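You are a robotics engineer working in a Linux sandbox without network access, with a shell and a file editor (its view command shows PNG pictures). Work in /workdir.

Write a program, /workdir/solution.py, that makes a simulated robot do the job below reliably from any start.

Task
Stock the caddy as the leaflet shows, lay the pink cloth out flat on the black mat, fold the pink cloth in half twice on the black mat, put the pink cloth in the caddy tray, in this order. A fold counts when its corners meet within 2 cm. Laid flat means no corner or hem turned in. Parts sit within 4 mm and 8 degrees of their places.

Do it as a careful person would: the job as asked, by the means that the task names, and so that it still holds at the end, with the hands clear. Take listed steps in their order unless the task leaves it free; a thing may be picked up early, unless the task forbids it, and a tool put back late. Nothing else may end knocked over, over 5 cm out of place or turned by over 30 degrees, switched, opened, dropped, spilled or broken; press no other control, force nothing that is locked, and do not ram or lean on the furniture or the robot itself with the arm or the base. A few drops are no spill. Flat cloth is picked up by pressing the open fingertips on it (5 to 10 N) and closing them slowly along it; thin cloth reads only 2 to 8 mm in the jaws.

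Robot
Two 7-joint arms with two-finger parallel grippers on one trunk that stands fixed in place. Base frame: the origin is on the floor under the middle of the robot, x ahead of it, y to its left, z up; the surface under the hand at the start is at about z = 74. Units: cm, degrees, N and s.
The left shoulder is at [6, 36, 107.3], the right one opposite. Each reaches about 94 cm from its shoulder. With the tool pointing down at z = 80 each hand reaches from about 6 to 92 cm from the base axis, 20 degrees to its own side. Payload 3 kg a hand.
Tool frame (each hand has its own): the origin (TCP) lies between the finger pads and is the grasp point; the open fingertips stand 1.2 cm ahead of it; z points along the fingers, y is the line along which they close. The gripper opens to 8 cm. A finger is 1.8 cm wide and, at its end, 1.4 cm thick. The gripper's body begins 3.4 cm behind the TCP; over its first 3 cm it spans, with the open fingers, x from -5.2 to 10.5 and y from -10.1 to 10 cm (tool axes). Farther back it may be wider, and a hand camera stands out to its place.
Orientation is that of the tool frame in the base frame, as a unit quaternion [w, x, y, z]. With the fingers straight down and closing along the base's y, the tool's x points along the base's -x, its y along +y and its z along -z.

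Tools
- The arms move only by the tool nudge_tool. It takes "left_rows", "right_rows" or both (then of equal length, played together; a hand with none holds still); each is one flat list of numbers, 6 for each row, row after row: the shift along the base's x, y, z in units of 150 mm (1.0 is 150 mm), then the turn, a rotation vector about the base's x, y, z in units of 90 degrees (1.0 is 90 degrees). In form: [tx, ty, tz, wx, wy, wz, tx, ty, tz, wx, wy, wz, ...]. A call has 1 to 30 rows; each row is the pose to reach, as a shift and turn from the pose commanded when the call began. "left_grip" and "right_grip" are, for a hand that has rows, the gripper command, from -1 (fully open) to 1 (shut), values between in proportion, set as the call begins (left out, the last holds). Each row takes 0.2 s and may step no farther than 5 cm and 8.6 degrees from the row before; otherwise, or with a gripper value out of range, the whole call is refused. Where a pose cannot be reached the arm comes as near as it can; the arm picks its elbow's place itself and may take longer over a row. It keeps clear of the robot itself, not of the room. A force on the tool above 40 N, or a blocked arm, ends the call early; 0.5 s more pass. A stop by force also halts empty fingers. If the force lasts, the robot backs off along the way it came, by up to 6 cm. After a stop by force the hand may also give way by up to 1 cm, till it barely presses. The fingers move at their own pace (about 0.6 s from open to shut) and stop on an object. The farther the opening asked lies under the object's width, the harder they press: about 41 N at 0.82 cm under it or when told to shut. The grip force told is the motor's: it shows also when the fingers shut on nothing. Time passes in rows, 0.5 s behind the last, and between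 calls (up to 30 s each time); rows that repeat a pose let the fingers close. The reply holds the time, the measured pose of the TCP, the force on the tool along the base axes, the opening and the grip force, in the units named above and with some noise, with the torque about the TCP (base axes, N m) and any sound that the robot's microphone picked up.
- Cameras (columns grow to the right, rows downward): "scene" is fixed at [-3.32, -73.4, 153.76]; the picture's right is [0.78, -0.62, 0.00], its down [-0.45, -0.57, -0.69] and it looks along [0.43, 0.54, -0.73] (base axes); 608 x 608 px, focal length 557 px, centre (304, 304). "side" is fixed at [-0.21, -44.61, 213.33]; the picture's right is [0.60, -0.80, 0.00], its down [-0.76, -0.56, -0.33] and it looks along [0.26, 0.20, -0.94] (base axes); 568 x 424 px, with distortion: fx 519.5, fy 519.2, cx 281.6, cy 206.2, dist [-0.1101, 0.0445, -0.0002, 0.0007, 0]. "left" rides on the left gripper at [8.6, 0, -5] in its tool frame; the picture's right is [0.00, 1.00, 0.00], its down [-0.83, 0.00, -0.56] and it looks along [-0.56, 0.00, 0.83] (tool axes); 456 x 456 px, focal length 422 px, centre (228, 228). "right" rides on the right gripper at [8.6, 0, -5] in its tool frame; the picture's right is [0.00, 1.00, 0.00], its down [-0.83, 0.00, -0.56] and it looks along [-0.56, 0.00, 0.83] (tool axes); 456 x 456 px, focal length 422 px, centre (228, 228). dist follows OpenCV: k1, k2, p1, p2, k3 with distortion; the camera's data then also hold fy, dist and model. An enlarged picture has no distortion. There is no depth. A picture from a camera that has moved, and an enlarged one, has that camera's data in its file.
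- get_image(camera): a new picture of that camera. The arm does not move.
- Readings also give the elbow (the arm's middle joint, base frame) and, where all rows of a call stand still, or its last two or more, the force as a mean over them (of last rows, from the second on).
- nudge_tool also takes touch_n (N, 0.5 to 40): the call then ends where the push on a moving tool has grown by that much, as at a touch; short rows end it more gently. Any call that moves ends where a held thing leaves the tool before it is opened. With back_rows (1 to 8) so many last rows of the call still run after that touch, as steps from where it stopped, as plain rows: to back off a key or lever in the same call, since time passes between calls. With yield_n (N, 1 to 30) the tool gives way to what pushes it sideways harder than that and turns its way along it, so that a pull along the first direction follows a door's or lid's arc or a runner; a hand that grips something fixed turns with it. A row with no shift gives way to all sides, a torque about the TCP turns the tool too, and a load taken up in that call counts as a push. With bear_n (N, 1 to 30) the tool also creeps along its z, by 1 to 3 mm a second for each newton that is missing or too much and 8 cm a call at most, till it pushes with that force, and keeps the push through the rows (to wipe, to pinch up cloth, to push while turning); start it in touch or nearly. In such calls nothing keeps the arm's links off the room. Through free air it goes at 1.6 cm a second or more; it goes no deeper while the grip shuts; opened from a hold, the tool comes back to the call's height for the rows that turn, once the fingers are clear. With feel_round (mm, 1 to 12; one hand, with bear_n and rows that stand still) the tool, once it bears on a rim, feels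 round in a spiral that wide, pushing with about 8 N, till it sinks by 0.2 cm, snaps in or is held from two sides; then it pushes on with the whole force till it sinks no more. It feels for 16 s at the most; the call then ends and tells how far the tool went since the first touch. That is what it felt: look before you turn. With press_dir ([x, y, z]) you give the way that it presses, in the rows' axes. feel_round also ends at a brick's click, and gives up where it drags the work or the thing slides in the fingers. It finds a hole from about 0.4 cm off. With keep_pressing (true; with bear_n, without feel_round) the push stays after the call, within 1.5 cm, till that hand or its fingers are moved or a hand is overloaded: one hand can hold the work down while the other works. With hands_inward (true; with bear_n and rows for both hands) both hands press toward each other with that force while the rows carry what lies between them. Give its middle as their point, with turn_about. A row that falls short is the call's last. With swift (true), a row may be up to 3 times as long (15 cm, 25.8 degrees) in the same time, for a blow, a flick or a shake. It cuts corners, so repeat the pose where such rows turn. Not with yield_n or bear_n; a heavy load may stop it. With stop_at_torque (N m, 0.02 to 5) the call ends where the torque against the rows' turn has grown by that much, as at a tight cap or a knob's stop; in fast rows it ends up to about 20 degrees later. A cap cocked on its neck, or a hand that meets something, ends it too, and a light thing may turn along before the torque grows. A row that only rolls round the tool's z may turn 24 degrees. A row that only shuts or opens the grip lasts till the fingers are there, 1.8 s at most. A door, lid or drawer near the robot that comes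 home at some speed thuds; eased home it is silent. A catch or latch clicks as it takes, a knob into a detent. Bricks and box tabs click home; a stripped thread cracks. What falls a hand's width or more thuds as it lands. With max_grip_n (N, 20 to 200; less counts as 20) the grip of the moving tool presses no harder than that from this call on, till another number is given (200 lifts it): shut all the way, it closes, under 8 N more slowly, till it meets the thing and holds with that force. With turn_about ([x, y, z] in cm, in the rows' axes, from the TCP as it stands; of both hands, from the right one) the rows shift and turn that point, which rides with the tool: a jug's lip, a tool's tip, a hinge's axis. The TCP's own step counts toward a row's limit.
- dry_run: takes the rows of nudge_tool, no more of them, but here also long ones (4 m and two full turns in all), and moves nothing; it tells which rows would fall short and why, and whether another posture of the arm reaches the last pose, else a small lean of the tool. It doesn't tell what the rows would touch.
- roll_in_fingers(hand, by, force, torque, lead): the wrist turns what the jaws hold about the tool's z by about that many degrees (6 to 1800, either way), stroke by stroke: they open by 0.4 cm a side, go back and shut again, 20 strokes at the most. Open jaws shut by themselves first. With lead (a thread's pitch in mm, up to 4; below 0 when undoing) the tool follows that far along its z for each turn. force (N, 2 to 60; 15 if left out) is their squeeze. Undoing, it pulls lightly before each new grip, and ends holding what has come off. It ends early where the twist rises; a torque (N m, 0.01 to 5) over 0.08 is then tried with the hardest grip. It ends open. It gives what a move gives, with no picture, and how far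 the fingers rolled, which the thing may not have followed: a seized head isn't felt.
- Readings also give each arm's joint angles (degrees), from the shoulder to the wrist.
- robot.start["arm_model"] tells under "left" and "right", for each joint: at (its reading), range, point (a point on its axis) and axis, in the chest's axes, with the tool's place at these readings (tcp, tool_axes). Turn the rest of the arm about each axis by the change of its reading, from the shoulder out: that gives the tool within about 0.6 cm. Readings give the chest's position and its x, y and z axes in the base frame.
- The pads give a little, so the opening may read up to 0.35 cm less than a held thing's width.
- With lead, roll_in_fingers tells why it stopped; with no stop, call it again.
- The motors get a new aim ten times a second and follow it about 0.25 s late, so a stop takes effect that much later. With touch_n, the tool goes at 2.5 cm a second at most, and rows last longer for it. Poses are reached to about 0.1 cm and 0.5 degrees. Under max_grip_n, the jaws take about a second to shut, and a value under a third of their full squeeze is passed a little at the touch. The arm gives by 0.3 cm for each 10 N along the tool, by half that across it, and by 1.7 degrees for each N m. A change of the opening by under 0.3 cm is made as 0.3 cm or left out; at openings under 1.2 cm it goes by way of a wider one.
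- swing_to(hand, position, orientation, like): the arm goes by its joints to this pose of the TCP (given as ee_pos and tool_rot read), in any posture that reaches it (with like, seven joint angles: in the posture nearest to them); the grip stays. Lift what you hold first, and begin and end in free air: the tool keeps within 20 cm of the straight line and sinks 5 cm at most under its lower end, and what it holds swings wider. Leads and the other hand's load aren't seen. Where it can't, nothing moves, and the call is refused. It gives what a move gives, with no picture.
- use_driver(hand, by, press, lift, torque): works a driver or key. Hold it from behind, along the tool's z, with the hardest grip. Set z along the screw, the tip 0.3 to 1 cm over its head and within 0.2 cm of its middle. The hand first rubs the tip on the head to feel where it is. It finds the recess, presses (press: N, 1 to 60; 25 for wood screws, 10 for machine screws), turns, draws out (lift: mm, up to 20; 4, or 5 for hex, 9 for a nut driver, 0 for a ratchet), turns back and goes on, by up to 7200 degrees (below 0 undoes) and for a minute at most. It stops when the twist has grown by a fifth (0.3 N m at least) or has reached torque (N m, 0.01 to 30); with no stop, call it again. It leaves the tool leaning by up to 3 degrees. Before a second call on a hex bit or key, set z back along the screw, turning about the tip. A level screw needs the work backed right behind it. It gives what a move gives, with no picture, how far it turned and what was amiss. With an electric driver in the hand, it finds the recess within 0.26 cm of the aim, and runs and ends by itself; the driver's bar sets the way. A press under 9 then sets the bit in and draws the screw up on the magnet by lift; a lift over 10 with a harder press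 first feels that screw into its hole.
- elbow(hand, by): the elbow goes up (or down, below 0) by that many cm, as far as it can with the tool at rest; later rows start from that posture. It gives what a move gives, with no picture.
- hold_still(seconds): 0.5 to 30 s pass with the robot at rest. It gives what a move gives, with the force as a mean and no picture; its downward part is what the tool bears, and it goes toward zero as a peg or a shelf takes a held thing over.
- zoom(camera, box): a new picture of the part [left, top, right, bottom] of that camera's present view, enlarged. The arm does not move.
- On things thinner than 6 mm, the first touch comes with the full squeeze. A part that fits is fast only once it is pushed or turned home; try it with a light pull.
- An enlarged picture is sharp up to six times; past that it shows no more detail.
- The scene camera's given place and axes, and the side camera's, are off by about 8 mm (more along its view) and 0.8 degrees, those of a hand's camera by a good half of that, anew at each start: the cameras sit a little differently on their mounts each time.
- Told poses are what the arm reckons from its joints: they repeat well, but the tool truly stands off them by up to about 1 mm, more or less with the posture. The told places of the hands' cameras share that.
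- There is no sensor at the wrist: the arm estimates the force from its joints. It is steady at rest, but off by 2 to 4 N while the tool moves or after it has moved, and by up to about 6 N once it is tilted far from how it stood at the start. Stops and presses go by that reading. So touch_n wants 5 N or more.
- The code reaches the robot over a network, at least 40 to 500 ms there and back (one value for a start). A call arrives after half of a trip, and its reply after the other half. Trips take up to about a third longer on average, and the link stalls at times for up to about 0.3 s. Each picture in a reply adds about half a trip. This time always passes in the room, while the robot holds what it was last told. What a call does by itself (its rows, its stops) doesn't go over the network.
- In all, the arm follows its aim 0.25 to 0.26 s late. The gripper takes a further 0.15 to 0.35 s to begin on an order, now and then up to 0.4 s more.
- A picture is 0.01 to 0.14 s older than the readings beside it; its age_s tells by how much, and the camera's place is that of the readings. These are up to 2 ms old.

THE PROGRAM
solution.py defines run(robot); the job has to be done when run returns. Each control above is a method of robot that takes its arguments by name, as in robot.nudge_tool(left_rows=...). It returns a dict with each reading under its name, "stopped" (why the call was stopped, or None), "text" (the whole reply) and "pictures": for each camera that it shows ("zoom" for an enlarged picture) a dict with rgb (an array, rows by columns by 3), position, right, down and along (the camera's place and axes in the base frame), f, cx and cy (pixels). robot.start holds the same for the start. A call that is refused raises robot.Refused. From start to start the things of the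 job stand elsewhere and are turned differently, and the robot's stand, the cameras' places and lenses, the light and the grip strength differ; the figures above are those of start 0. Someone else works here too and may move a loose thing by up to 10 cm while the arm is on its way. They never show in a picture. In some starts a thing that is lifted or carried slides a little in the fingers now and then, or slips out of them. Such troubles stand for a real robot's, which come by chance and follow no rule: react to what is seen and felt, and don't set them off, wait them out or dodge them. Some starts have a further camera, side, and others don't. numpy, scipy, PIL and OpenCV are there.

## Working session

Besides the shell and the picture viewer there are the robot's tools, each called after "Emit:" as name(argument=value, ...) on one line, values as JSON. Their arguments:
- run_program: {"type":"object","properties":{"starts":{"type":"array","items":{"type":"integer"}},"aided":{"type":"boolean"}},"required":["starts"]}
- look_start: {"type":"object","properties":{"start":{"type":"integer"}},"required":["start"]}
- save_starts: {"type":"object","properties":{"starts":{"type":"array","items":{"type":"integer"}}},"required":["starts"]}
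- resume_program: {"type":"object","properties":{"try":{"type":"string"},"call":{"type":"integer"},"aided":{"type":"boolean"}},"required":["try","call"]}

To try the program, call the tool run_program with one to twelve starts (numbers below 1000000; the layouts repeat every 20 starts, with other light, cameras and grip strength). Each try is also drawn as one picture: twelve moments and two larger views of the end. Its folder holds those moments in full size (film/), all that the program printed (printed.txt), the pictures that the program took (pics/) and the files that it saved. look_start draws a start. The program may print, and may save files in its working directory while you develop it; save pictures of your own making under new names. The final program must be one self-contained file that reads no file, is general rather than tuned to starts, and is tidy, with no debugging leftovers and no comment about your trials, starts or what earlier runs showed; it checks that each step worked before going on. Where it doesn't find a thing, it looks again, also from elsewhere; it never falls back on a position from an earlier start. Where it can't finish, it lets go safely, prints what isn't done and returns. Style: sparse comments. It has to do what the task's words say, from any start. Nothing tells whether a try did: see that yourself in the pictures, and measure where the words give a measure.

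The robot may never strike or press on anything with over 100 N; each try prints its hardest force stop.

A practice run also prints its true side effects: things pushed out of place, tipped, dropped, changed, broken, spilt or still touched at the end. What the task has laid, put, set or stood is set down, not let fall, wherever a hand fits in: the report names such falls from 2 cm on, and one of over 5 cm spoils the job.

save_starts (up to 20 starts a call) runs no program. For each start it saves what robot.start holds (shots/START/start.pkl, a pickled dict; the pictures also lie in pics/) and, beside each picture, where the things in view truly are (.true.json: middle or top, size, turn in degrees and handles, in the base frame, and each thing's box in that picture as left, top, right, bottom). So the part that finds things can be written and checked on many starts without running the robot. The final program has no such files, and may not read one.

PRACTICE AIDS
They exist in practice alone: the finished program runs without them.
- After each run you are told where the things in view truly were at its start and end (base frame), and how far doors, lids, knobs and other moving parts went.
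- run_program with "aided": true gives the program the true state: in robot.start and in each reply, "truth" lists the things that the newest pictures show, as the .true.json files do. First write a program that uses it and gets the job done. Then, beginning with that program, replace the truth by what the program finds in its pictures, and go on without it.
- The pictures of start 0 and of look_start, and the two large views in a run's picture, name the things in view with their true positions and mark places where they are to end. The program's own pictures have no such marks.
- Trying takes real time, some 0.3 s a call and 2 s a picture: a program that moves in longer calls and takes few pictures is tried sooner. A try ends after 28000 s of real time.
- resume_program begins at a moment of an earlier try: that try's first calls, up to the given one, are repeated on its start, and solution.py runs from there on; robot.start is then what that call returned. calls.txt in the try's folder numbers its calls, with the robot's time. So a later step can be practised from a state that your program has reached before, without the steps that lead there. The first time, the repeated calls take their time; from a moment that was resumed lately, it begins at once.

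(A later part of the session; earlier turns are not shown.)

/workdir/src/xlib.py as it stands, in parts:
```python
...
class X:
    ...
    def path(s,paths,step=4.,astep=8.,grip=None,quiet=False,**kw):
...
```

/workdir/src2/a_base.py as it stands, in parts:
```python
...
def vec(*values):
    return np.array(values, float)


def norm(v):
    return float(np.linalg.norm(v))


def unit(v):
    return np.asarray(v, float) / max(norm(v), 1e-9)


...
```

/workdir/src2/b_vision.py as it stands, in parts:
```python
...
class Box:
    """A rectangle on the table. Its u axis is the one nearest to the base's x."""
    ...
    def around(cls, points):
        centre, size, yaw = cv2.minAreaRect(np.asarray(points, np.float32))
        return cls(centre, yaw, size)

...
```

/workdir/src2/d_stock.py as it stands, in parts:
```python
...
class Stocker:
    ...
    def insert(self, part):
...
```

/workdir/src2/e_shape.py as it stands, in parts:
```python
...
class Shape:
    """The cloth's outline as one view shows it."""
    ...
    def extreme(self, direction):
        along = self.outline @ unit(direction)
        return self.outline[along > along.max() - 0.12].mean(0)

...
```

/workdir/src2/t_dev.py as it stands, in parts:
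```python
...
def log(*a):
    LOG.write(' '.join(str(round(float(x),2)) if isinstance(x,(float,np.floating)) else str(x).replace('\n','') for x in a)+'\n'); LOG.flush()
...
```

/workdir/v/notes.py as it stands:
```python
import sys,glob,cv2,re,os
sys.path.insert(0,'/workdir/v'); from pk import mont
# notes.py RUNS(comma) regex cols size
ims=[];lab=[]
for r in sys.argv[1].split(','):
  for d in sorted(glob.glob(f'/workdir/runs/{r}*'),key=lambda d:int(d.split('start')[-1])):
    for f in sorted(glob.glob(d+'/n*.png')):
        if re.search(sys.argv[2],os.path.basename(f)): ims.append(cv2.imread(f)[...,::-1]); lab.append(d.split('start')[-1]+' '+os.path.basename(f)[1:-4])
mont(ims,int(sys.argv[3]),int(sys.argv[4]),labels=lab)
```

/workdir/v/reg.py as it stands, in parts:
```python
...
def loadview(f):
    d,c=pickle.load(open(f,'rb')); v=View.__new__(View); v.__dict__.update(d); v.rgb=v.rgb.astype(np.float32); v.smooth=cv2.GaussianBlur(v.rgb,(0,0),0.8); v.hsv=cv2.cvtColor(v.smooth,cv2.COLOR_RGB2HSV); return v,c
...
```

```bash
cd /workdir; cat > v/pr.py <<'E'
import sys,glob,re,numpy as np
np.set_printoptions(precision=2,suppress=True,linewidth=200,sign=' ')
for r in sys.argv[1].split(','):
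 for d in sorted(glob.glob(f'/workdir/runs/{r}*'),key=lambda d:int(d.split('start')[-1])):
    H=[];F=[]
    for l in open(d+'/log.txt'):
        m=re.match(r'\[(\d+)\] \d+ (\w+) (.*?) ?\| \((\[\[.*?\]\]), ([\d.]+), ([\d.]+)',l)
        if not m: continue
        q=np.array(eval(m[4]))
        if m[2]=='probe':
            a=m[3].split(); H.append(int(a[2])/1000); F.append(re.findall(r'\[(.*?)\]',m[3])[0].split()[-1])
        if m[2] in('fold2','tray'):
            fr=np.array([float(x) for x in re.findall(r'-?[\d.]+',re.search(r'\[\[.*?\]\]',m[3])[0])]).reshape(4,2)
            if H:
                H=np.array(H); ref=H[0]
                print(d[-3:],m[2],f'ref {ref:.2f}',H[1:]-ref,F); print('      before',pre); 
            k=2 if m[2]=='fold2' else 3
            c=fr[k]; u=c-fr[(k+1)%4]; v=c-fr[k-1]; u/=np.linalg.norm(u); v/=np.linalg.norm(v)
            D=np.linalg.norm(q[:,None]-q,axis=2).max()
            pre=f'D {D:.1f} '+' '.join(f'({(c-p[:2])@u:.1f},{(c-p[:2])@v:.1f},{p[2]-q[:,2].min():.1f})' for p in q)
            if len(H): print('      after ',pre)
            H=[];F=[]
E
python3 v/pr.py 111
```

```text
160 fold2 ref 74.63 [ 0.12  0.13  0.06 -0.01  0.13  0.02 -0.29] ['5.3', '5.2', '4.3', '5.8', '4.5', '3.8', '4.6', '3.2']
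      before D 2.5 (-0.1,0.3,0.2) (0.2,1.4,0.0) (2.0,0.7,0.0) (0.9,0.9,2.2)
      after  D 2.2 (0.0,0.3,0.1) (0.2,1.4,0.0) (2.1,0.7,0.0) (1.1,1.1,1.9)
160 tray ref 75.03 [ 0.09  0.09  0.07  0.    0.08  0.03] ['4.9', '5.', '5.6', '6.', '6.9', '6.8', '7.2']
      before D 3.1 (0.2,-0.0,0.0) (1.4,2.8,0.0) (1.7,1.0,0.0) (1.6,0.1,1.6)
      after  D 3.1 (0.1,0.2,0.0) (1.5,3.0,0.0) (1.6,1.1,0.0) (1.2,0.3,1.4)
161 fold2 ref 74.60 [ 0.1   0.06  0.04 -0.14  0.13 -0.03 -0.3 ] ['4.3', '3.8', '3.6', '3.8', '4.4', '3.3', '4.', '5.']
      before D 1.9 (0.5,1.4,0.0) (1.9,1.1,0.3) (1.5,0.5,0.5) (0.3,1.8,0.2)
      after  D 2.1 (0.6,1.5,0.0) (2.1,1.1,0.1) (1.7,0.5,0.3) (0.3,1.8,0.1)
161 tray ref 75.03 [ 0.08  0.09 -0.06 -0.12  0.09 -0.02] ['4.1', '4.4', '3.5', '4.6', '5.', '4.3', '4.']
      before D 2.2 (0.7,1.3,0.0) (2.0,1.4,0.0) (2.0,0.1,0.4) (0.4,1.4,0.2)
      after  D 2.3 (0.7,1.3,0.0) (2.0,1.2,0.0) (2.0,0.1,0.2) (0.3,1.4,0.3)
162 fold2 ref 74.57 [ 0.11  0.12  0.07  0.04  0.15  0.01 -0.33] ['4.8', '5.2', '5.1', '4.', '4.3', '3.9', '3.8', '5.3']
      before D 1.9 (0.0,0.2,0.2) (0.6,0.7,1.8) (1.1,0.9,0.0) (0.2,1.4,0.0)
      after  D 1.3 (0.1,0.4,0.2) (0.3,0.7,0.7) (1.2,1.0,0.0) (0.4,1.5,0.0)
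162 tray ref 74.96 [ 0.13  0.15  0.14  0.08  0.12  0.08] ['5.3', '5.5', '6.6', '5.4', '4.1', '4.7', '5.']
      before D 1.4 (0.3,0.3,0.0) (0.6,0.1,0.1) (1.3,0.8,0.0) (0.2,1.4,0.0)
      after  D 1.4 (0.2,0.2,0.0) (0.5,0.0,0.1) (1.1,0.7,0.0) (0.1,1.3,0.0)
164 fold2 ref 74.61 [ 0.12  0.14  0.13  0.12  0.14  0.09 -0.29] ['5.8', '3.5', '4.3', '3.5', '4.7', '4.1', '4.4', '3.7']
      before D 1.3 (0.1,0.5,0.1) (0.0,0.5,0.9) (0.4,0.3,1.1) (0.7,0.8,0.0)
      after  D 1.3 (0.2,0.5,0.1) (0.0,0.5,0.9) (0.3,0.2,1.0) (0.8,0.8,0.0)
164 tray ref 75.03 [ 0.1   0.1   0.12  0.09  0.1   0.12] ['5.5', '4.6', '5.7', '5.6', '5.4', '5.6', '6.3']
      before D 2.3 (0.4,-0.0,0.4) (0.2,0.4,1.1) (0.6,0.5,2.2) (1.1,-0.1,0.0)
      after  D 1.7 (0.4,0.2,0.1) (0.1,0.4,0.8) (0.4,0.2,1.5) (1.1,0.2,0.0)
165 fold2 ref 74.54 [ 0.07  0.05  0.06  0.02  0.11 -0.05 -0.3 ] ['3.6', '3.6', '4.7', '3.4', '3.8', '4.', '3.3', '3.3']
      before D 1.3 (0.4,1.4,0.1) (0.5,0.9,0.7) (0.8,0.5,0.7) (0.9,1.6,0.0)
      after  D 1.4 (0.4,1.5,0.1) (0.3,0.9,0.6) (0.6,0.4,0.6) (0.9,1.6,0.0)
165 tray ref 74.97 [ 0.09  0.12  0.1   0.08  0.11  0.06] ['4.3', '4.5', '4.6', '4.6', '5.1', '4.7', '5.4']
      before D 1.6 (-0.4,1.2,0.1) (0.1,0.2,0.3) (0.6,-0.1,0.6) (-0.1,1.0,0.0)
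      after  D 1.5 (-0.3,1.4,0.1) (0.2,0.4,0.3) (0.5,0.1,0.4) (-0.0,1.2,0.0)
166 fold2 ref 74.59 [ 0.14  0.1   0.11  0.08  0.11  0.09 -0.31] ['3.5', '3.9', '4.2', '3.5', '2.4', '1.6', '2.5', '0.5']
      before D 1.2 (0.1,0.7,0.0) (0.2,0.4,0.4) (0.1,0.6,0.5) (1.2,0.6,0.0)
      after  D 1.3 (0.2,0.8,0.0) (0.1,0.6,0.3) (0.1,0.5,0.5) (1.3,0.7,0.0)
166 tray ref 74.99 [ 0.04  0.03  0.    0.02  0.12 -0.08] ['3.9', '4.1', '4.8', '5.2', '5.2', '3.9', '4.5']
      before D 2.0 (0.2,2.0,0.2) (0.3,1.6,1.6) (0.5,0.6,1.3) (0.8,2.1,0.0)
      after  D 1.7 (0.2,1.8,0.1) (0.1,0.6,0.5) (0.5,0.3,0.5) (0.8,1.9,0.0)
168 fold2 ref 74.57 [ 0.15  0.15  0.13  0.05  0.18  0.48 -0.28] ['8.2', '7.7', '7.8', '7.', '7.1', '6.6', '4.2', '8.2']
      before D 1.7 (0.5,0.7,0.3) (0.3,0.5,0.4) (0.7,0.5,1.4) (1.7,0.5,0.0)
      after  D 1.5 (0.5,0.6,0.2) (0.3,0.4,0.3) (0.6,0.3,1.0) (1.7,0.5,0.0)
168 tray ref 75.01 [ 0.1   0.12  0.1   0.1   0.13  0.11] ['7.9', '8.5', '9.1', '8.5', '7.4', '6.4', '9.']
      before D 1.5 (-0.3,0.6,0.2) (-0.1,0.3,0.0) (0.5,-0.5,0.8) (1.0,0.7,0.0)
      after  D 1.5 (-0.2,0.9,0.3) (-0.0,0.2,0.0) (0.5,-0.3,0.5) (1.1,1.0,0.0)
170 fold2 ref 74.61 [ 0.12  0.12  0.08  0.06  0.16  0.08  1.15] ['6.2', '4.8', '5.1', '5.1', '6.8', '3.7', '8.', '-0.3']
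      before D 1.6 (0.7,0.4,0.5) (1.7,0.9,0.0) (0.4,1.2,0.0) (0.1,1.2,0.2)
      after  D 1.5 (0.7,0.7,0.4) (1.8,1.0,0.0) (0.5,1.3,0.0) (0.3,1.3,0.2)
170 tray ref 75.00 [ 0.13  0.13  0.11  0.06  0.11  0.09] ['6.8', '4.6', '4.6', '6.3', '5.8', '4.2', '6.3']
      before D 1.5 (0.6,0.5,0.9) (1.6,0.0,0.0) (0.3,0.2,0.1) (0.2,0.4,0.3)
      after  D 1.2 (0.7,0.4,0.6) (1.4,-0.1,0.0) (0.2,0.2,0.0) (0.2,0.2,0.2)
171 fold2 ref 74.63 [ 0.08  0.11  0.09  0.05  0.1   0.03 -0.31] ['3.6', '4.3', '4.3', '4.8', '5.5', '5.3', '3.2', '2.2']
      before D 1.7 (0.5,1.0,0.0) (0.0,1.1,0.1) (0.3,0.6,0.6) (1.7,0.8,0.1)
      after  D 1.7 (0.5,0.9,0.0) (0.0,1.0,0.1) (0.3,0.5,0.5) (1.7,0.7,0.0)
171 tray ref 75.03 [ 0.1   0.1   0.07  0.04  0.13 -0.01] ['5.6', '4.9', '5.3', '5.2', '4.7', '6.6', '5.3']
      before D 1.5 (0.4,1.2,0.1) (-0.0,1.2,0.4) (0.7,0.3,0.2) (1.4,1.2,0.0)
      after  D 1.4 (0.4,1.3,0.1) (-0.0,1.2,0.3) (0.7,0.2,0.1) (1.4,1.3,0.0)
```

```bash
cd /workdir; cut -c1-200 runs/111_start172/log.txt | grep -v STATE | sed -E 's/\[\[[0-9. -]+\] \[[^|]*\|/|/' ; grep -A30 fold1 runs/111_start169/log.txt | cut -c1-200; rm -f v/m.png; python3 v/notes.py 111_start172 "." 6 260
```

```text
   ~ 33.6 swing_to left [7.0, -34.0, -20.0, 145.0, -12.0, 68.0, -5.0] [-15.0, -32.0, -0.0, 146.0, 0.0, 66.0, -16.0]
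STOCKED 35.2 [([38.2, -64.5, 79.7], 0), ([40.2, -55.0, 78.6], 0), ([35.8, -53.4, 78.4], 0), ([36.5, -49.0, 78.3], 0), ([54.7, -56.8, 75.6], 0)]
VAR 0 {}
[27] 38 pile area 0.202 | ([[51.3, 3.4, 74.1], [61.1, 7.6, 74.1], [67.9, 20.8, 74.1], [62.4, 3.5, 74.1]], 0.21, 80.9, [10.7, 24.0])
   pinch {'left': ([68.9, 16.4, 76.1, -73.9, 0.0, 0.0], 0.33)}
[51] 94 kite area 0.083 [45.1 -3.1] 23.07 | ([[45.4, -3.2, 74.7], [49.1, 0.3, 75.3], [48.0, 23.0, 74.2], [37.3, 7.2, 74.2]], 0.26, 78.5, [13.2, 26.3])
   pinch {'left': ([45.1, 0.2, 76.4, -78.0, 0.0, 0.0], 0.48)}
   ! limit 121.5 left [76.0, 30.0, -31.0, 63.0, 15.0, 90.0, 118.0] [45.0, -21.0, 119.0, 70.0, 0.0, 0.0]
[65] 132 kite area 0.114 [44.8 -6. ] 25.93 | ([[46.7, 22.9, 75.9], [44.0, 21.0, 75.1], [40.1, -5.4, 75.9], [46.1, 1.0, 74.1]], 0.23, 79.4, [9.0, 29.1])
   pinch {'left': ([43.1, -3.1, 76.5, -65.6, 0.0, 0.0], 0.41)}
   ! limit 164.8 left [76.0, 30.0, -32.0, 63.0, 15.0, 91.0, 118.0] [45.0, -21.0, 119.0, 70.0, 0.0, 0.0]
[80] 176 kite area 0.239 [ 48.2 -11.8] 31.91 | ([[48.2, -11.9, 75.2], [41.1, -5.3, 75.0], [46.9, 20.7, 75.4], [45.5, 8.5, 74.2]], 0.38, 78.3, [12.3, 32.6])
   pinch {'right': ([47.6, -8.1, 76.6, 97.7, 0.0, 0.0], 0.22)}
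[87] 197 diagonal 33.07 | ([[39.0, -18.6, 101.3], [32.3, 2.2, 84.9], [39.6, 19.7, 100.7], [39.9, 6.4, 90.9]], 0.17, 103.2, [16.5, 38.3])
[93] 209 triangle area 0.265 [43.3 -1.3] | ([[59.7, -18.3, 75.4], [46.1, -3.8, 74.7], [62.8, 18.3, 75.2], [57.4, 4.9, 74.1]], 0.44, 77.7, [14.5, 36.7])
   pinch {'left': ([46.7, -1.0, 76.4, 4.2, 0.0, 0.0], 0.26)}
[101] 230 edge 22.49 | ([[49.6, -31.0, 109.3], [51.0, -5.8, 108.4], [56.1, -16.0, 86.3], [54.5, -29.7, 85.9]], 0.21, 109.7, [23.9, 33.0])
   ! limit 240.1 right [1.0, -10.0, 16.0, 170.0, 8.0, 19.0, -42.0] [37.0, -28.0, 85.0, 50.0, 0.0, 0.0]
[108] 244 toward area 0.735 | ([[33.6, -30.1, 74.6], [35.5, -6.2, 74.6], [61.8, -14.5, 74.6], [60.8, -29.6, 74.8]], 0.76, 76.5, [24.0, 34.5])
   pinch {'left': ([60.3, -9.2, 76.8, -97.4, 0.0, 0.0], 0.22), 'right': ([57.8, -28.1, 76.5, 82.6, 0.0, 0.0], 0.22)}
[116] 273 edge 20.26 | ([[51.2, -32.6, 82.1], [51.2, -10.6, 81.5], [53.5, -13.4, 106.5], [53.3, -26.9, 101.9]], 0.08, 107.1, [20.7, 31.1])
[123] 287 away area 0.725 | ([[44.7, -32.6, 74.8], [43.3, -10.2, 74.6], [70.7, -14.2, 75.5], [67.8, -2
   pinch {'left': ([46.6, -8.8, 76.6, -85.8, 0.0, 0.0], 0.22), 'right': ([48.1, -31.2, 76.5, 94.2, 0.0, 0.0], 0.22)}
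[131] 313 edge 22.83 | ([[52.5, -29.7, 104.2], [52.0, -6.5, 105.6], [55.5, -15.0, 82.5], [51.4, -28.9, 82.3]], 0.12, 107.1, [21.9, 32.3])
[138] 328 toward area 0.699 | ([[33.6, -29.1, 75.9], [35.2, -8.2, 75.3], [61.1, -14.6, 74.7], [60.1, -29.1, 74.4]], 0.72, 77.4, [21.0, 32.5])
   pinch {'left': ([59.0, -9.5, 76.6, -97.1, 0.0, 0.0], 0.26), 'right': ([56.7, -27.8, 76.5, 82.9, 0.0, 0.0], 0.3)}
[146] 352 edge 19.07 | ([[51.1, -32.1, 82.2], [50.2, -11.6, 81.8], [52.2, -14.3, 106.2], [52.0, -29.9, 104.2]], 0.09, 107.5, [20.5, 29.9])
[153] 368 away area 0.723 | ([[44.7, -30.6, 75.0], [45.0, -9.6, 74.6], [69.1, -14.9, 76.0], [69.6, -29
   pinch {'left': ([48.1, -7.1, 76.6, -90.0, 0.0, 0.0], 0.59), 'right': ([48.0, -29.7, 76.5, 90.0, 0.0, 0.0], 0.22)}
[161] 392 edge 22.71 | ([[51.8, -29.8, 105.3], [51.5, -8.1, 105.5], [60.1, -8.6, 82.2], [52.8, -30.0, 82.5]], 0.11, 107.4, [22.6, 32.4])
[168] 408 toward area 0.738 | ([[35.9, -29.3, 74.4], [35.9, -8.6, 76.3], [62.2, -7.1, 75.0], [59.8, -30.4, 74.4]], 0.77, 77.4, [23.4, 34.4])
   pinch {'left': ([58.8, -5.8, 76.6, -95.2, 0.0, 0.0], 0.22), 'right': ([56.6, -29.1, 76.5, 84.8, 0.0, 0.0], 0.3)}
[176] 432 edge 23.66 | ([[51.9, -33.1, 82.3], [48.9, -8.5, 81.6], [52.6, -8.7, 104.9], [51.7, -32.1, 104.3]], 0.09, 107.2, [23.4, 33.3])
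[183] 446 away area 0.839 | ([[44.6, -33.1, 74.5], [43.2, -4.0, 74.6], [69.4, -9.8, 75.0], [71.0, -31.
[191] 467 drawn area 0.948 | ([[37.2, -36.1, 74.4], [36.8, -6.9, 74.8], [65.9, -6.4, 76.0], [66.2, -34
   ~ 476.4 swing_to right [-72.0, -49.0, 46.0, 144.0, 34.0, 77.0, -46.0] [-16.0, -32.0, -0.0, 146.0, 0.0, 66.0, -15.0]
   pinch {'left': ([63.9, -8.7, 76.5, 45.2, 0.0, 0.0], 0.26)}
   ! limit 497.9 left [76.0, 30.0, -31.0, 63.0, 15.0, 90.0, 118.0] [45.0, -21.0, 119.0, 70.0, 0.0, 0.0]
[203] 508 kite area 0.287 [ 39.9 -15.7] 35.99 | ([[40.2, -15.8, 74.4], [44.0, -5.4, 74.5], [44.9, 23.4, 76.5], [49.8, -4.5, 74.4]], 0.42, 77.0, [11.1, 39.5])
FAILED cap
END 507.9
[104] 238 fold1 area 0.498 [[36.5  0.7] [66.2  0.9] [66.2 15.9] [36.2 15.6]] [29.7 15.  30.  14.9] [0.  0.  0.2 0.6] | ([[36.2, 15.2, 74.4], [36.5, 15.4, 74.4], [66.0, 15.6, 75.4], [64.5, 14.1, 75.1]]
   pinch {'right': ([51.3, 1.2, 75.7, 90.5, 16.0, 0.0], 0.19)}
   ! 287.3 stopped in row 1 (right hand): the force on the tool passed its limit at 40 ['pinch', 'pinch', 'shut', 'set_opening'] [([51.43, 0.91, 75.79], 0.08)]
   ! 295.1 stopped in row 1 (right hand): the force on the tool passed its limit at 40 ['pinch', 'pinch', 'shut', 'set_opening'] [([51.33, 1.02, 75.79], 1.33)]
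   ! 304.1 stopped in row 1 (right hand): the force on the tool passed its limit at 40 ['pinch', 'pinch', 'shut', 'set_opening'] [([51.25, 1.05, 75.77], 0.11)]
   pinch {'right': ([51.3, 1.1, 75.8, 90.5, 16.0, 0.0], 0.15)}
   pinch {'right': ([51.3, 0.9, 75.7, 90.5, 16.0, 0.0], 0.15)}
   pinch {'right': ([51.3, 0.8, 76.4, 90.5, 16.0, 0.0], 5.02)}
   ! 404.2 stopped in row 1 (right hand): the force on the tool passed its limit at 40 ['pinch', 'pinch', 'shut', 'set_opening'] [([51.37, 1.05, 75.78], 0.0)]
   pinch {'right': ([51.3, 1.0, 76.6, 90.5, 16.0, 0.0], 4.98)}
FAILED stopping: the fingers did not get hold of the fold @409
PRINT not done: fold the cloth twice; put the cloth in the tray @414
END 413.6
```

View /workdir/v/m.png

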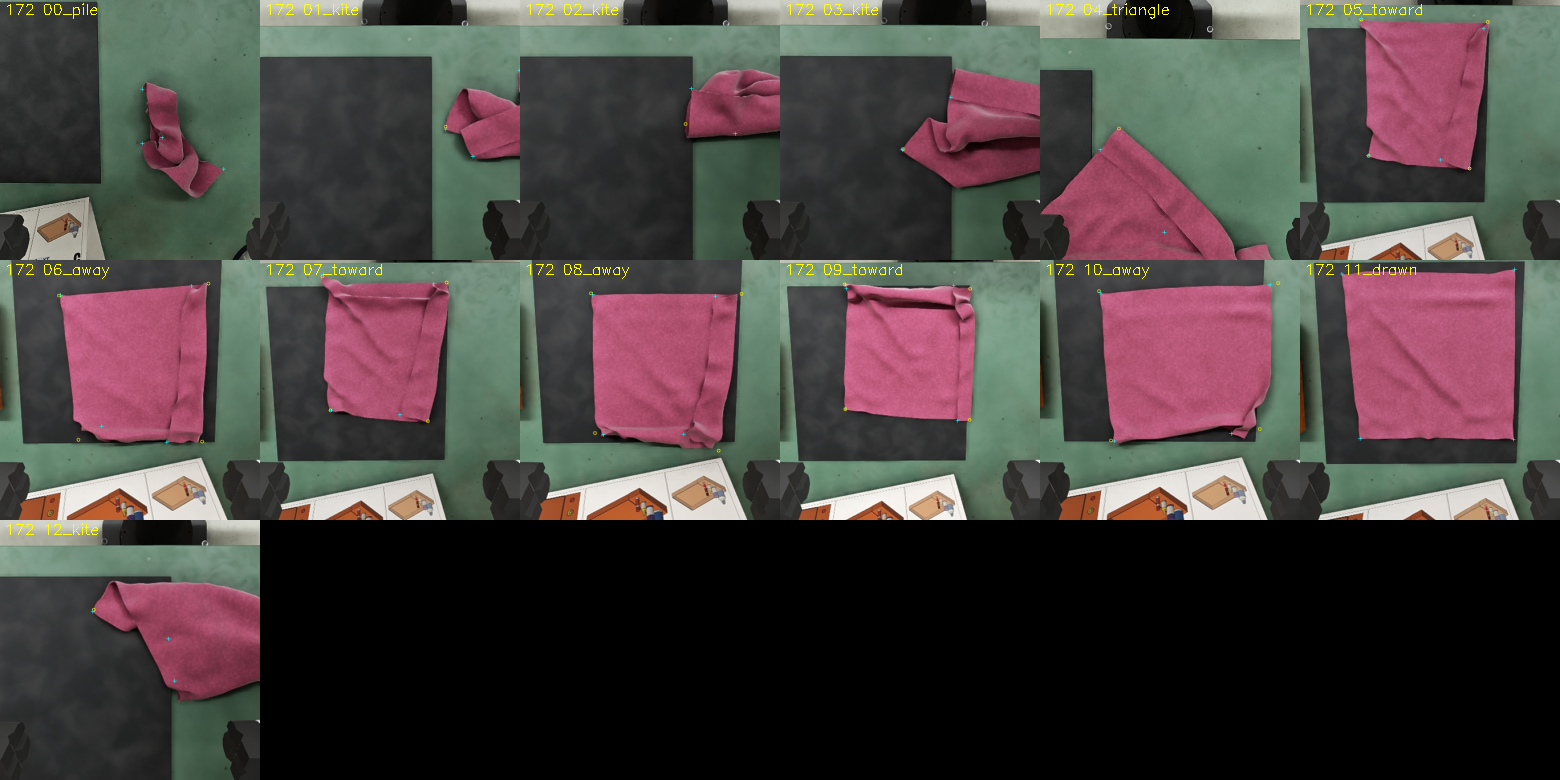

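```bash
cd /workdir; cat v/reg.py | head -30; python3 - <<'E'
import glob,re,numpy as np
rows=[]
for r in('097','102','109','110','111'):
  for d in sorted(glob.glob(f'runs/{r}_*')):
    seq=[]
    for l in open(d+'/log.txt'):
        m=re.match(r'\[(\d+)\] (\d+) (\w+) (?:area ([\d.]+))?',l)
        if m and m[3] in('triangle','toward','away','drawn','brushed','fold1','FAILED'): seq.append({'triangle':'|K','toward':'t','away':'a','drawn':'d','brushed':'b','fold1':'=F ','FAILED':'X'}[m[3]]+(m[4][2:4] if m[4] and m[3] not in('triangle','fold1') else ''))
    print(d[5:],' '.join(seq))
E
```

```text
import sys,glob,re,pickle,numpy as np
exec(''.join(open(f'/workdir/src2/{f}.py').read() for f in('a_base','b_vision','e_shape')))
np.set_printoptions(precision=1,suppress=True,linewidth=200,sign=' ')
def loadview(f):
    d,c=pickle.load(open(f,'rb')); v=View.__new__(View); v.__dict__.update(d); v.rgb=v.rgb.astype(np.float32); v.smooth=cv2.GaussianBlur(v.rgb,(0,0),0.8); v.hsv=cv2.cvtColor(v.smooth,cv2.COLOR_RGB2HSV); return v,c
if __name__=='__main__':
  rows=[]
  for r in sys.argv[1].split(','):
    for f in sorted(glob.glob(f'/workdir/runs/{r}*/n*_fold2.pkl')):
        v,c=loadview(f); s=Shape(v,MAT_TOP+0.4); q=np.array(c['own_corners'])
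        D=np.linalg.norm(q[:,None]-q,axis=2).max(); D2=np.linalg.norm(q[:,None,:2]-q[:,:2],axis=2).max()
        b=Box.around(s.outline)
        rows.append((D2,f"{f[14:-4]:28} {D:.1f} xy {D2:.1f} ptp {np.ptp(q,axis=0)} hems(r,f,l,n) {s.hem_lengths()} box {b.size} area {s.area:.0f} short {s.shortfalls()}"))
  for _,l in sorted(rows): print(l)
097_start100 |K t76 a87 d97 =F 
097_start101 |K t64 a75 X |K t86 a85 d97 =F  |K t62 t60 t52 |K t77 a85 d96 =F  |K t66 a80 d89 t84 a87 d97 =F  X |K t43 |K t86 a87 d97 t87 a89 d98 =F  |K t83 a84 d96 =F 
097_start102 |K t82 a93 d97 b98 =F  |K t73 a83 d92 t84 a90 d98 =F  |K t91 a87 d98 =F  |K t63 t73 X |K t75 a86 d97 =F  X X |K t85 a88 d98 =F 
097_start103 |K t53 |K t80 a89 d98 =F  X X |K t81 t82 a95 d98 =F 
097_start105 |K t39 |K t77 a84 d97 =F  |K t69 a78 t83 a87 d97 =F 
097_start106 |K t87 a90 d97 =F 
097_start107 |K t86 a87 d96 =F 
097_start111 |K t71 a87 d97 =F  |K t72 a86 d96 b96 =F  |K X |K t90 a86 d96 b97 =F 
097_start112 |K t74 a83 d97 =F 
097_start113 |K t83 a88 d97 =F 
097_start114 |K t83 a88 d98 =F  X |K t77 a90 d97 =F  |K t45 |K t74 a88 d98 =F  |K t90 a89 d99 =F  |K t45 |K t70 a84 d96 t84 a90 d99 =F 
097_start118 |K X |K t74 a76 t72 a88 d93 t86 a88 d98 b99 =F 
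102_start120 |K t81 a85 d97 =F 
102_start121 |K X |K t56 |K X |K t64 t61 t52 |K t66 a84 d93 t85 a85 d96 =F 
102_start122 |K t60 t86 a86 d97 =F 
102_start123 |K t76 a88 d97 =F 
102_start124 
102_start125 |K t88 a86 d97 =F 
102_start126 |K t79 a86 d94 t84 a94 d98 X t86 a88 d98 b99 =F 
102_start128 
102_start129 |K t80 t85 a87 d98 b98 =F 
102_start130 |K t60 t58 |K t89 a86 d96 =F 
102_start131 |K t82 a85 d96 =F 
102_start132 |K t76 a87 d98 b99 =F 
109_start133 |K t85 a87 d97 b97 =F 
109_start134 X |K t38 |K t71 t67 a76 t75 a89 d98 =F 
109_start135 |K X |K t71 a86 d97 =F 
109_start136 |K t75 t78 X |K t74 a86 d96 =F 
109_start137 |K t82 a86 d96 =F 
109_start138 |K t74 a81 t77 a83 d92 t83 a90 d98 =F 
109_start139 |K X |K t50 |K t59 |K t58 |K t68 a85 d94 t87 a84 d94 t88 a85 d96 =F 
109_start140 |K t82 a82 t81 a89 d96 b95 X X X X X X X X X X X X
109_start141 |K X |K X |K X |K t74 a80 t84 a88 d98 =F 
109_start142 |K t76 X |K t72 a80 d88 t82 a86 d97 X t85 a86 d97 =F 
109_start143 
109_start144 |K t80 a88 d97 =F 
110_start145 X |K t81 a82 d96 =F 
110_start146 |K t72 a79 t85 a86 d97 =F 
110_start147 |K t79 a84 d94 t85 a89 d98 b99 =F 
110_start148 |K X |K t71 a75 t80 a83 t83 a85 |K t51 |K t77 a80 d96 b96 t85 a85 d98 =F 
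110_start149 |K t79 a82 d92 t87 a89 d99 b00 =F 
110_start150 |K t63 t65 a74 t89 a90 d98 =F 
110_start151 |K t69 a75 t85 a85 d95 t84 a88 d97 =F 
110_start152 |K t77 a86 d96 =F 
110_start153 |K t79 a86 d96 t85 a87 d97 b98 =F 
110_start154 |K t86 a85 d96 =F 
110_start155 |K t78 a87 d96 =F 
110_start156 |K t83 a86 d97 b96 t86 a88 d98 b97 t85 a88 d98 d97 b97 |K t79 X |K t40 |K t76 a86 t78 a78 t75 a78 |K t76 a83 d92 t86 a86 d94 d93 t86 a87 d97 b98 =F 
111_start160 |K t61 t57 |K t88 a86 d97 b97 =F 
111_start161 |K t70 a86 d95 t86 a87 d97 =F 
111_start162 |K t76 a82 d96 t89 a85 d98 =F 
111_start163 |K t92 a88 d97 =F 
111_start164 |K t61 t86 a82 d96 =F 
111_start165 |K X |K t90 a87 d97 =F 
111_start166 |K t73 a86 d96 =F 
111_start168 |K t81 a86 d96 =F 
111_start169 |K t90 a83 d96 =F 
111_start170 |K t66 a82 d92 t87 a78 t79 a88 d98 =F 
111_start171 |K t65 a78 t85 a87 d97 =F 
111_start172 |K t73 a72 t69 a72 t73 a83 d94
```

```bash
cd /workdir; cat > v/zs.py <<'E'
import sys; sys.path.insert(0,'/workdir/v')
from reg import *
for d in sorted(glob.glob('/workdir/runs/111_*')):
    fs=sorted(glob.glob(d+'/n*.pkl')); tags=[f.split('_')[-1][:-4] for f in fs]
    for k,t in enumerate(tags):
        if t in('fold2','tray') and tags[k-1]=='side':
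            v,c=loadview(fs[k]); lev=74.4 if t=='fold2' else 74.8
            s=Shape(v,lev if t=='fold2' else 75.2); b=Box.around(s.outline); dg=unit(b.v+(b.u if t=='fold2' else -b.u)); tip=s.extreme(dg)
            v2,_=loadview(fs[k-1]); s2=Shape(v2,lev); e=s2.extreme(dg)
            ray=vec(*e,lev)-v2.position if hasattr(v2,'position') else None
            q=np.array(c['own_corners']); D=np.linalg.norm(q[:,None]-q,axis=2).max()
            print(d[-3:],t,f'D {D:.1f} ztop {q[:,2].max()-lev:.1f} back {(tip-q[np.argmax(q[:,2]),:2])@dg:.1f} e {(e-tip)@dg:.2f}',ray)
E
python3 v/zs.py; rm -f v/m.png; python3 v/notes.py 111_start160,111_start164,111_start162,111_start166 "side|fold2|tray" 8 230
```

```text
160 fold2 D 2.2 ztop 1.9 back 1.1 e 0.52 None
160 tray D 3.1 ztop 1.4 back 0.7 e 0.66 None
161 fold2 D 2.1 ztop 0.3 back 0.1 e 0.21 None
161 tray D 2.3 ztop 0.3 back -0.1 e 0.28 None
162 fold2 D 1.3 ztop 0.7 back 0.6 e -0.05 None
162 tray D 1.4 ztop 0.1 back -0.1 e 0.16 None
164 fold2 D 1.3 ztop 1.0 back 0.3 e 0.73 None
164 tray D 1.7 ztop 1.6 back 0.3 e 1.28 None
165 fold2 D 1.4 ztop 0.6 back 0.5 e 0.17 None
165 tray D 1.5 ztop 0.4 back 0.1 e 0.44 None
166 fold2 D 1.3 ztop 0.5 back 0.1 e 0.23 None
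166 tray D 1.7 ztop 0.5 back 0.1 e 0.48 None
168 fold2 D 1.5 ztop 1.0 back 0.4 e 0.56 None
168 tray D 1.5 ztop 0.5 back -0.2 e 0.67 None
170 fold2 D 1.5 ztop 0.4 back 0.3 e 0.04 None
170 tray D 1.2 ztop 0.6 back 0.4 e 0.34 None
171 fold2 D 1.7 ztop 0.5 back 0.2 e 0.14 None
171 tray D 1.4 ztop 0.3 back 0.1 e 0.42 None
```

View /workdir/v/m.png

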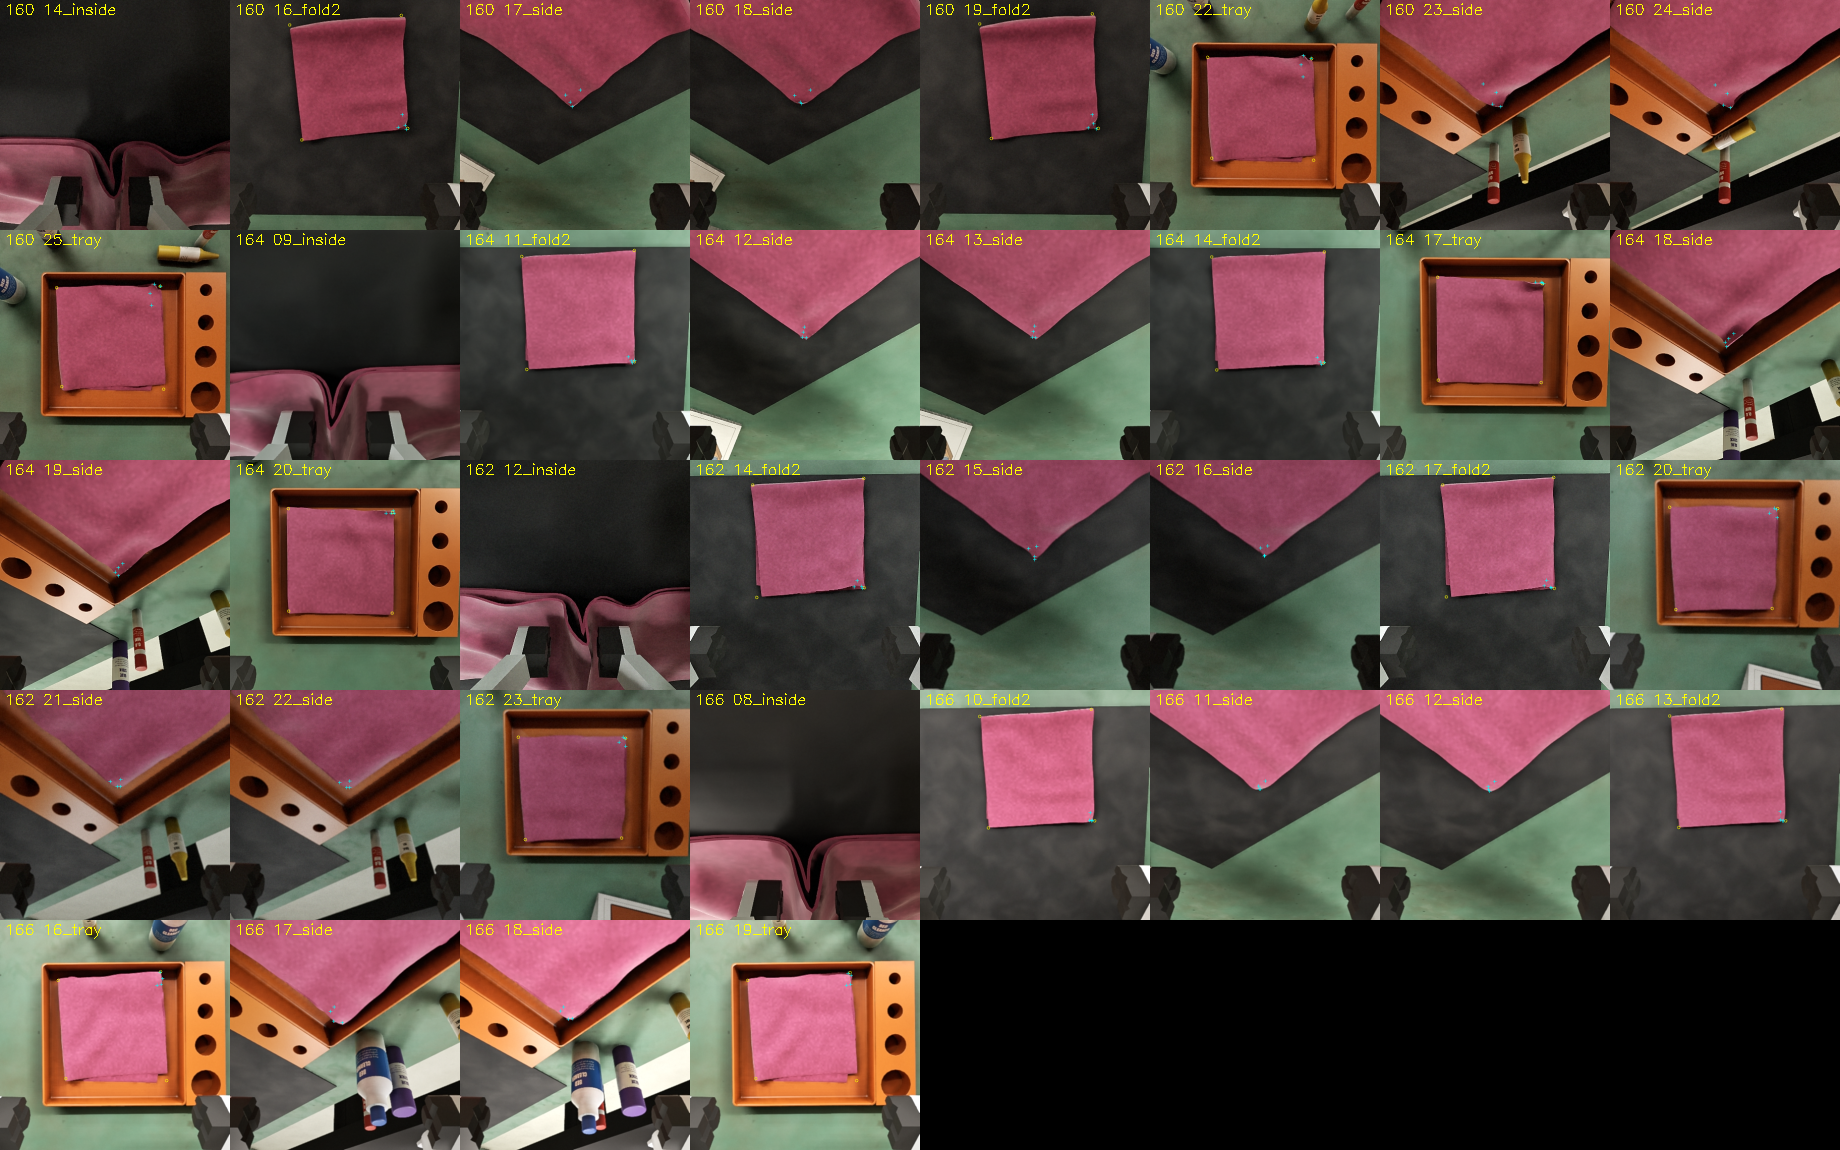

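```bash
cd /workdir; grep -h "tray area" runs/111_start*/log.txt | sed -E 's/.*\] (\[\[.*\]\]) \|.*/\1/' | awk 'NR%2==1'; grep -n "Part(" -B2 -A6 src2/b_vision.py | head -30; ls runs/111_start164/film runs/109_start133/film; python3 - <<'E'
import cv2,numpy as np
a=cv2.imread('/workdir/start0/pics/000_scene.png'); print(a.shape)
import glob
fs=sorted(glob.glob('/workdir/runs/111_start164/film/*'))
ims=[cv2.resize(cv2.imread(f),(640,480)) for f in fs[-6:]]
cv2.imwrite('/workdir/v/m.png',np.vstack([np.hstack(ims[:3]),np.hstack(ims[3:])]))
E
```

```text
[[-8.6 -8.4] [ 6.4 -7.7] [ 6.6  7.4] [-8.5  7. ]]
[[-8.4 -8. ] [ 6.9 -8. ] [ 6.5  6.8] [-8.   8.6]]
[[-7.  -8.5] [ 8.2 -7.8] [ 7.8  6.8] [-6.9  7.2]]
[[-7.9 -8. ] [ 7.  -8.2] [ 7.4  7.2] [-7.1  7.1]]
[[-6.7 -8.2] [ 8.  -6.8] [ 6.6  8.4] [-8.3  6.4]]
[[-8.1 -8.1] [ 6.6 -7.1] [ 7.1  7.9] [-9.2  7.2]]
[[-3.8 -9.4] [ 9.8 -4. ] [ 5.1 10. ] [-8.5  4.9]]
[[-6.6 -8.7] [ 8.1 -6.7] [ 6.5  7.8] [-8.   7. ]]
[[-7.6 -8.3] [ 7.7 -7.1] [ 6.3  7.8] [-8.6  7.1]]
226-Part = namedtuple("Part", "name hue saturation cap diameter height grip hole")
227-PARTS = (
228:    Part("spray bottle", (200, 242), 0.3, ((10.1, 0.72), (11.5, 0.72)), 3.8, 11.5, 8.4, 2.0),
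229:    Part("glue stick", (246, 305), 0.2, ((5.8, 1.35), (9.2, 1.35)), 2.7, 9.2, 8.5, 1.45),
230:    Part("oil dropper", (33, 66), 0.42, ((5.2, 0.95), (6.2, 0.95), (8.8, 0.3)), 1.9, 8.8, 6.1, 1.05),
231:    Part("tube of needles", (345, 15), 0.42, ((3.4, 0.7), (8.6, 0.75)), 1.5, 8.6, 7.0, 0.8),
232-)
233-
234-
235-def part_mask(view, part):
236-    low, high = part.hue
237-    orange = view.hue_mask(12, 40, 0.6)
runs/109_start133/film:
00_0s.png
01_27s.png
02_53s.png
03_74s.png
04_99s.png
05_126s.png
06_167s.png
07_212s.png
08_269s.png
09_320s.png
10_405s.png
11_497s.png

runs/111_start164/film:
00_0s.png
01_25s.png
02_51s.png
03_87s.png
04_113s.png
05_141s.png
06_179s.png
07_227s.png
08_285s.png
09_377s.png
10_466s.png
11_564s.png
(608, 608, 3)
```

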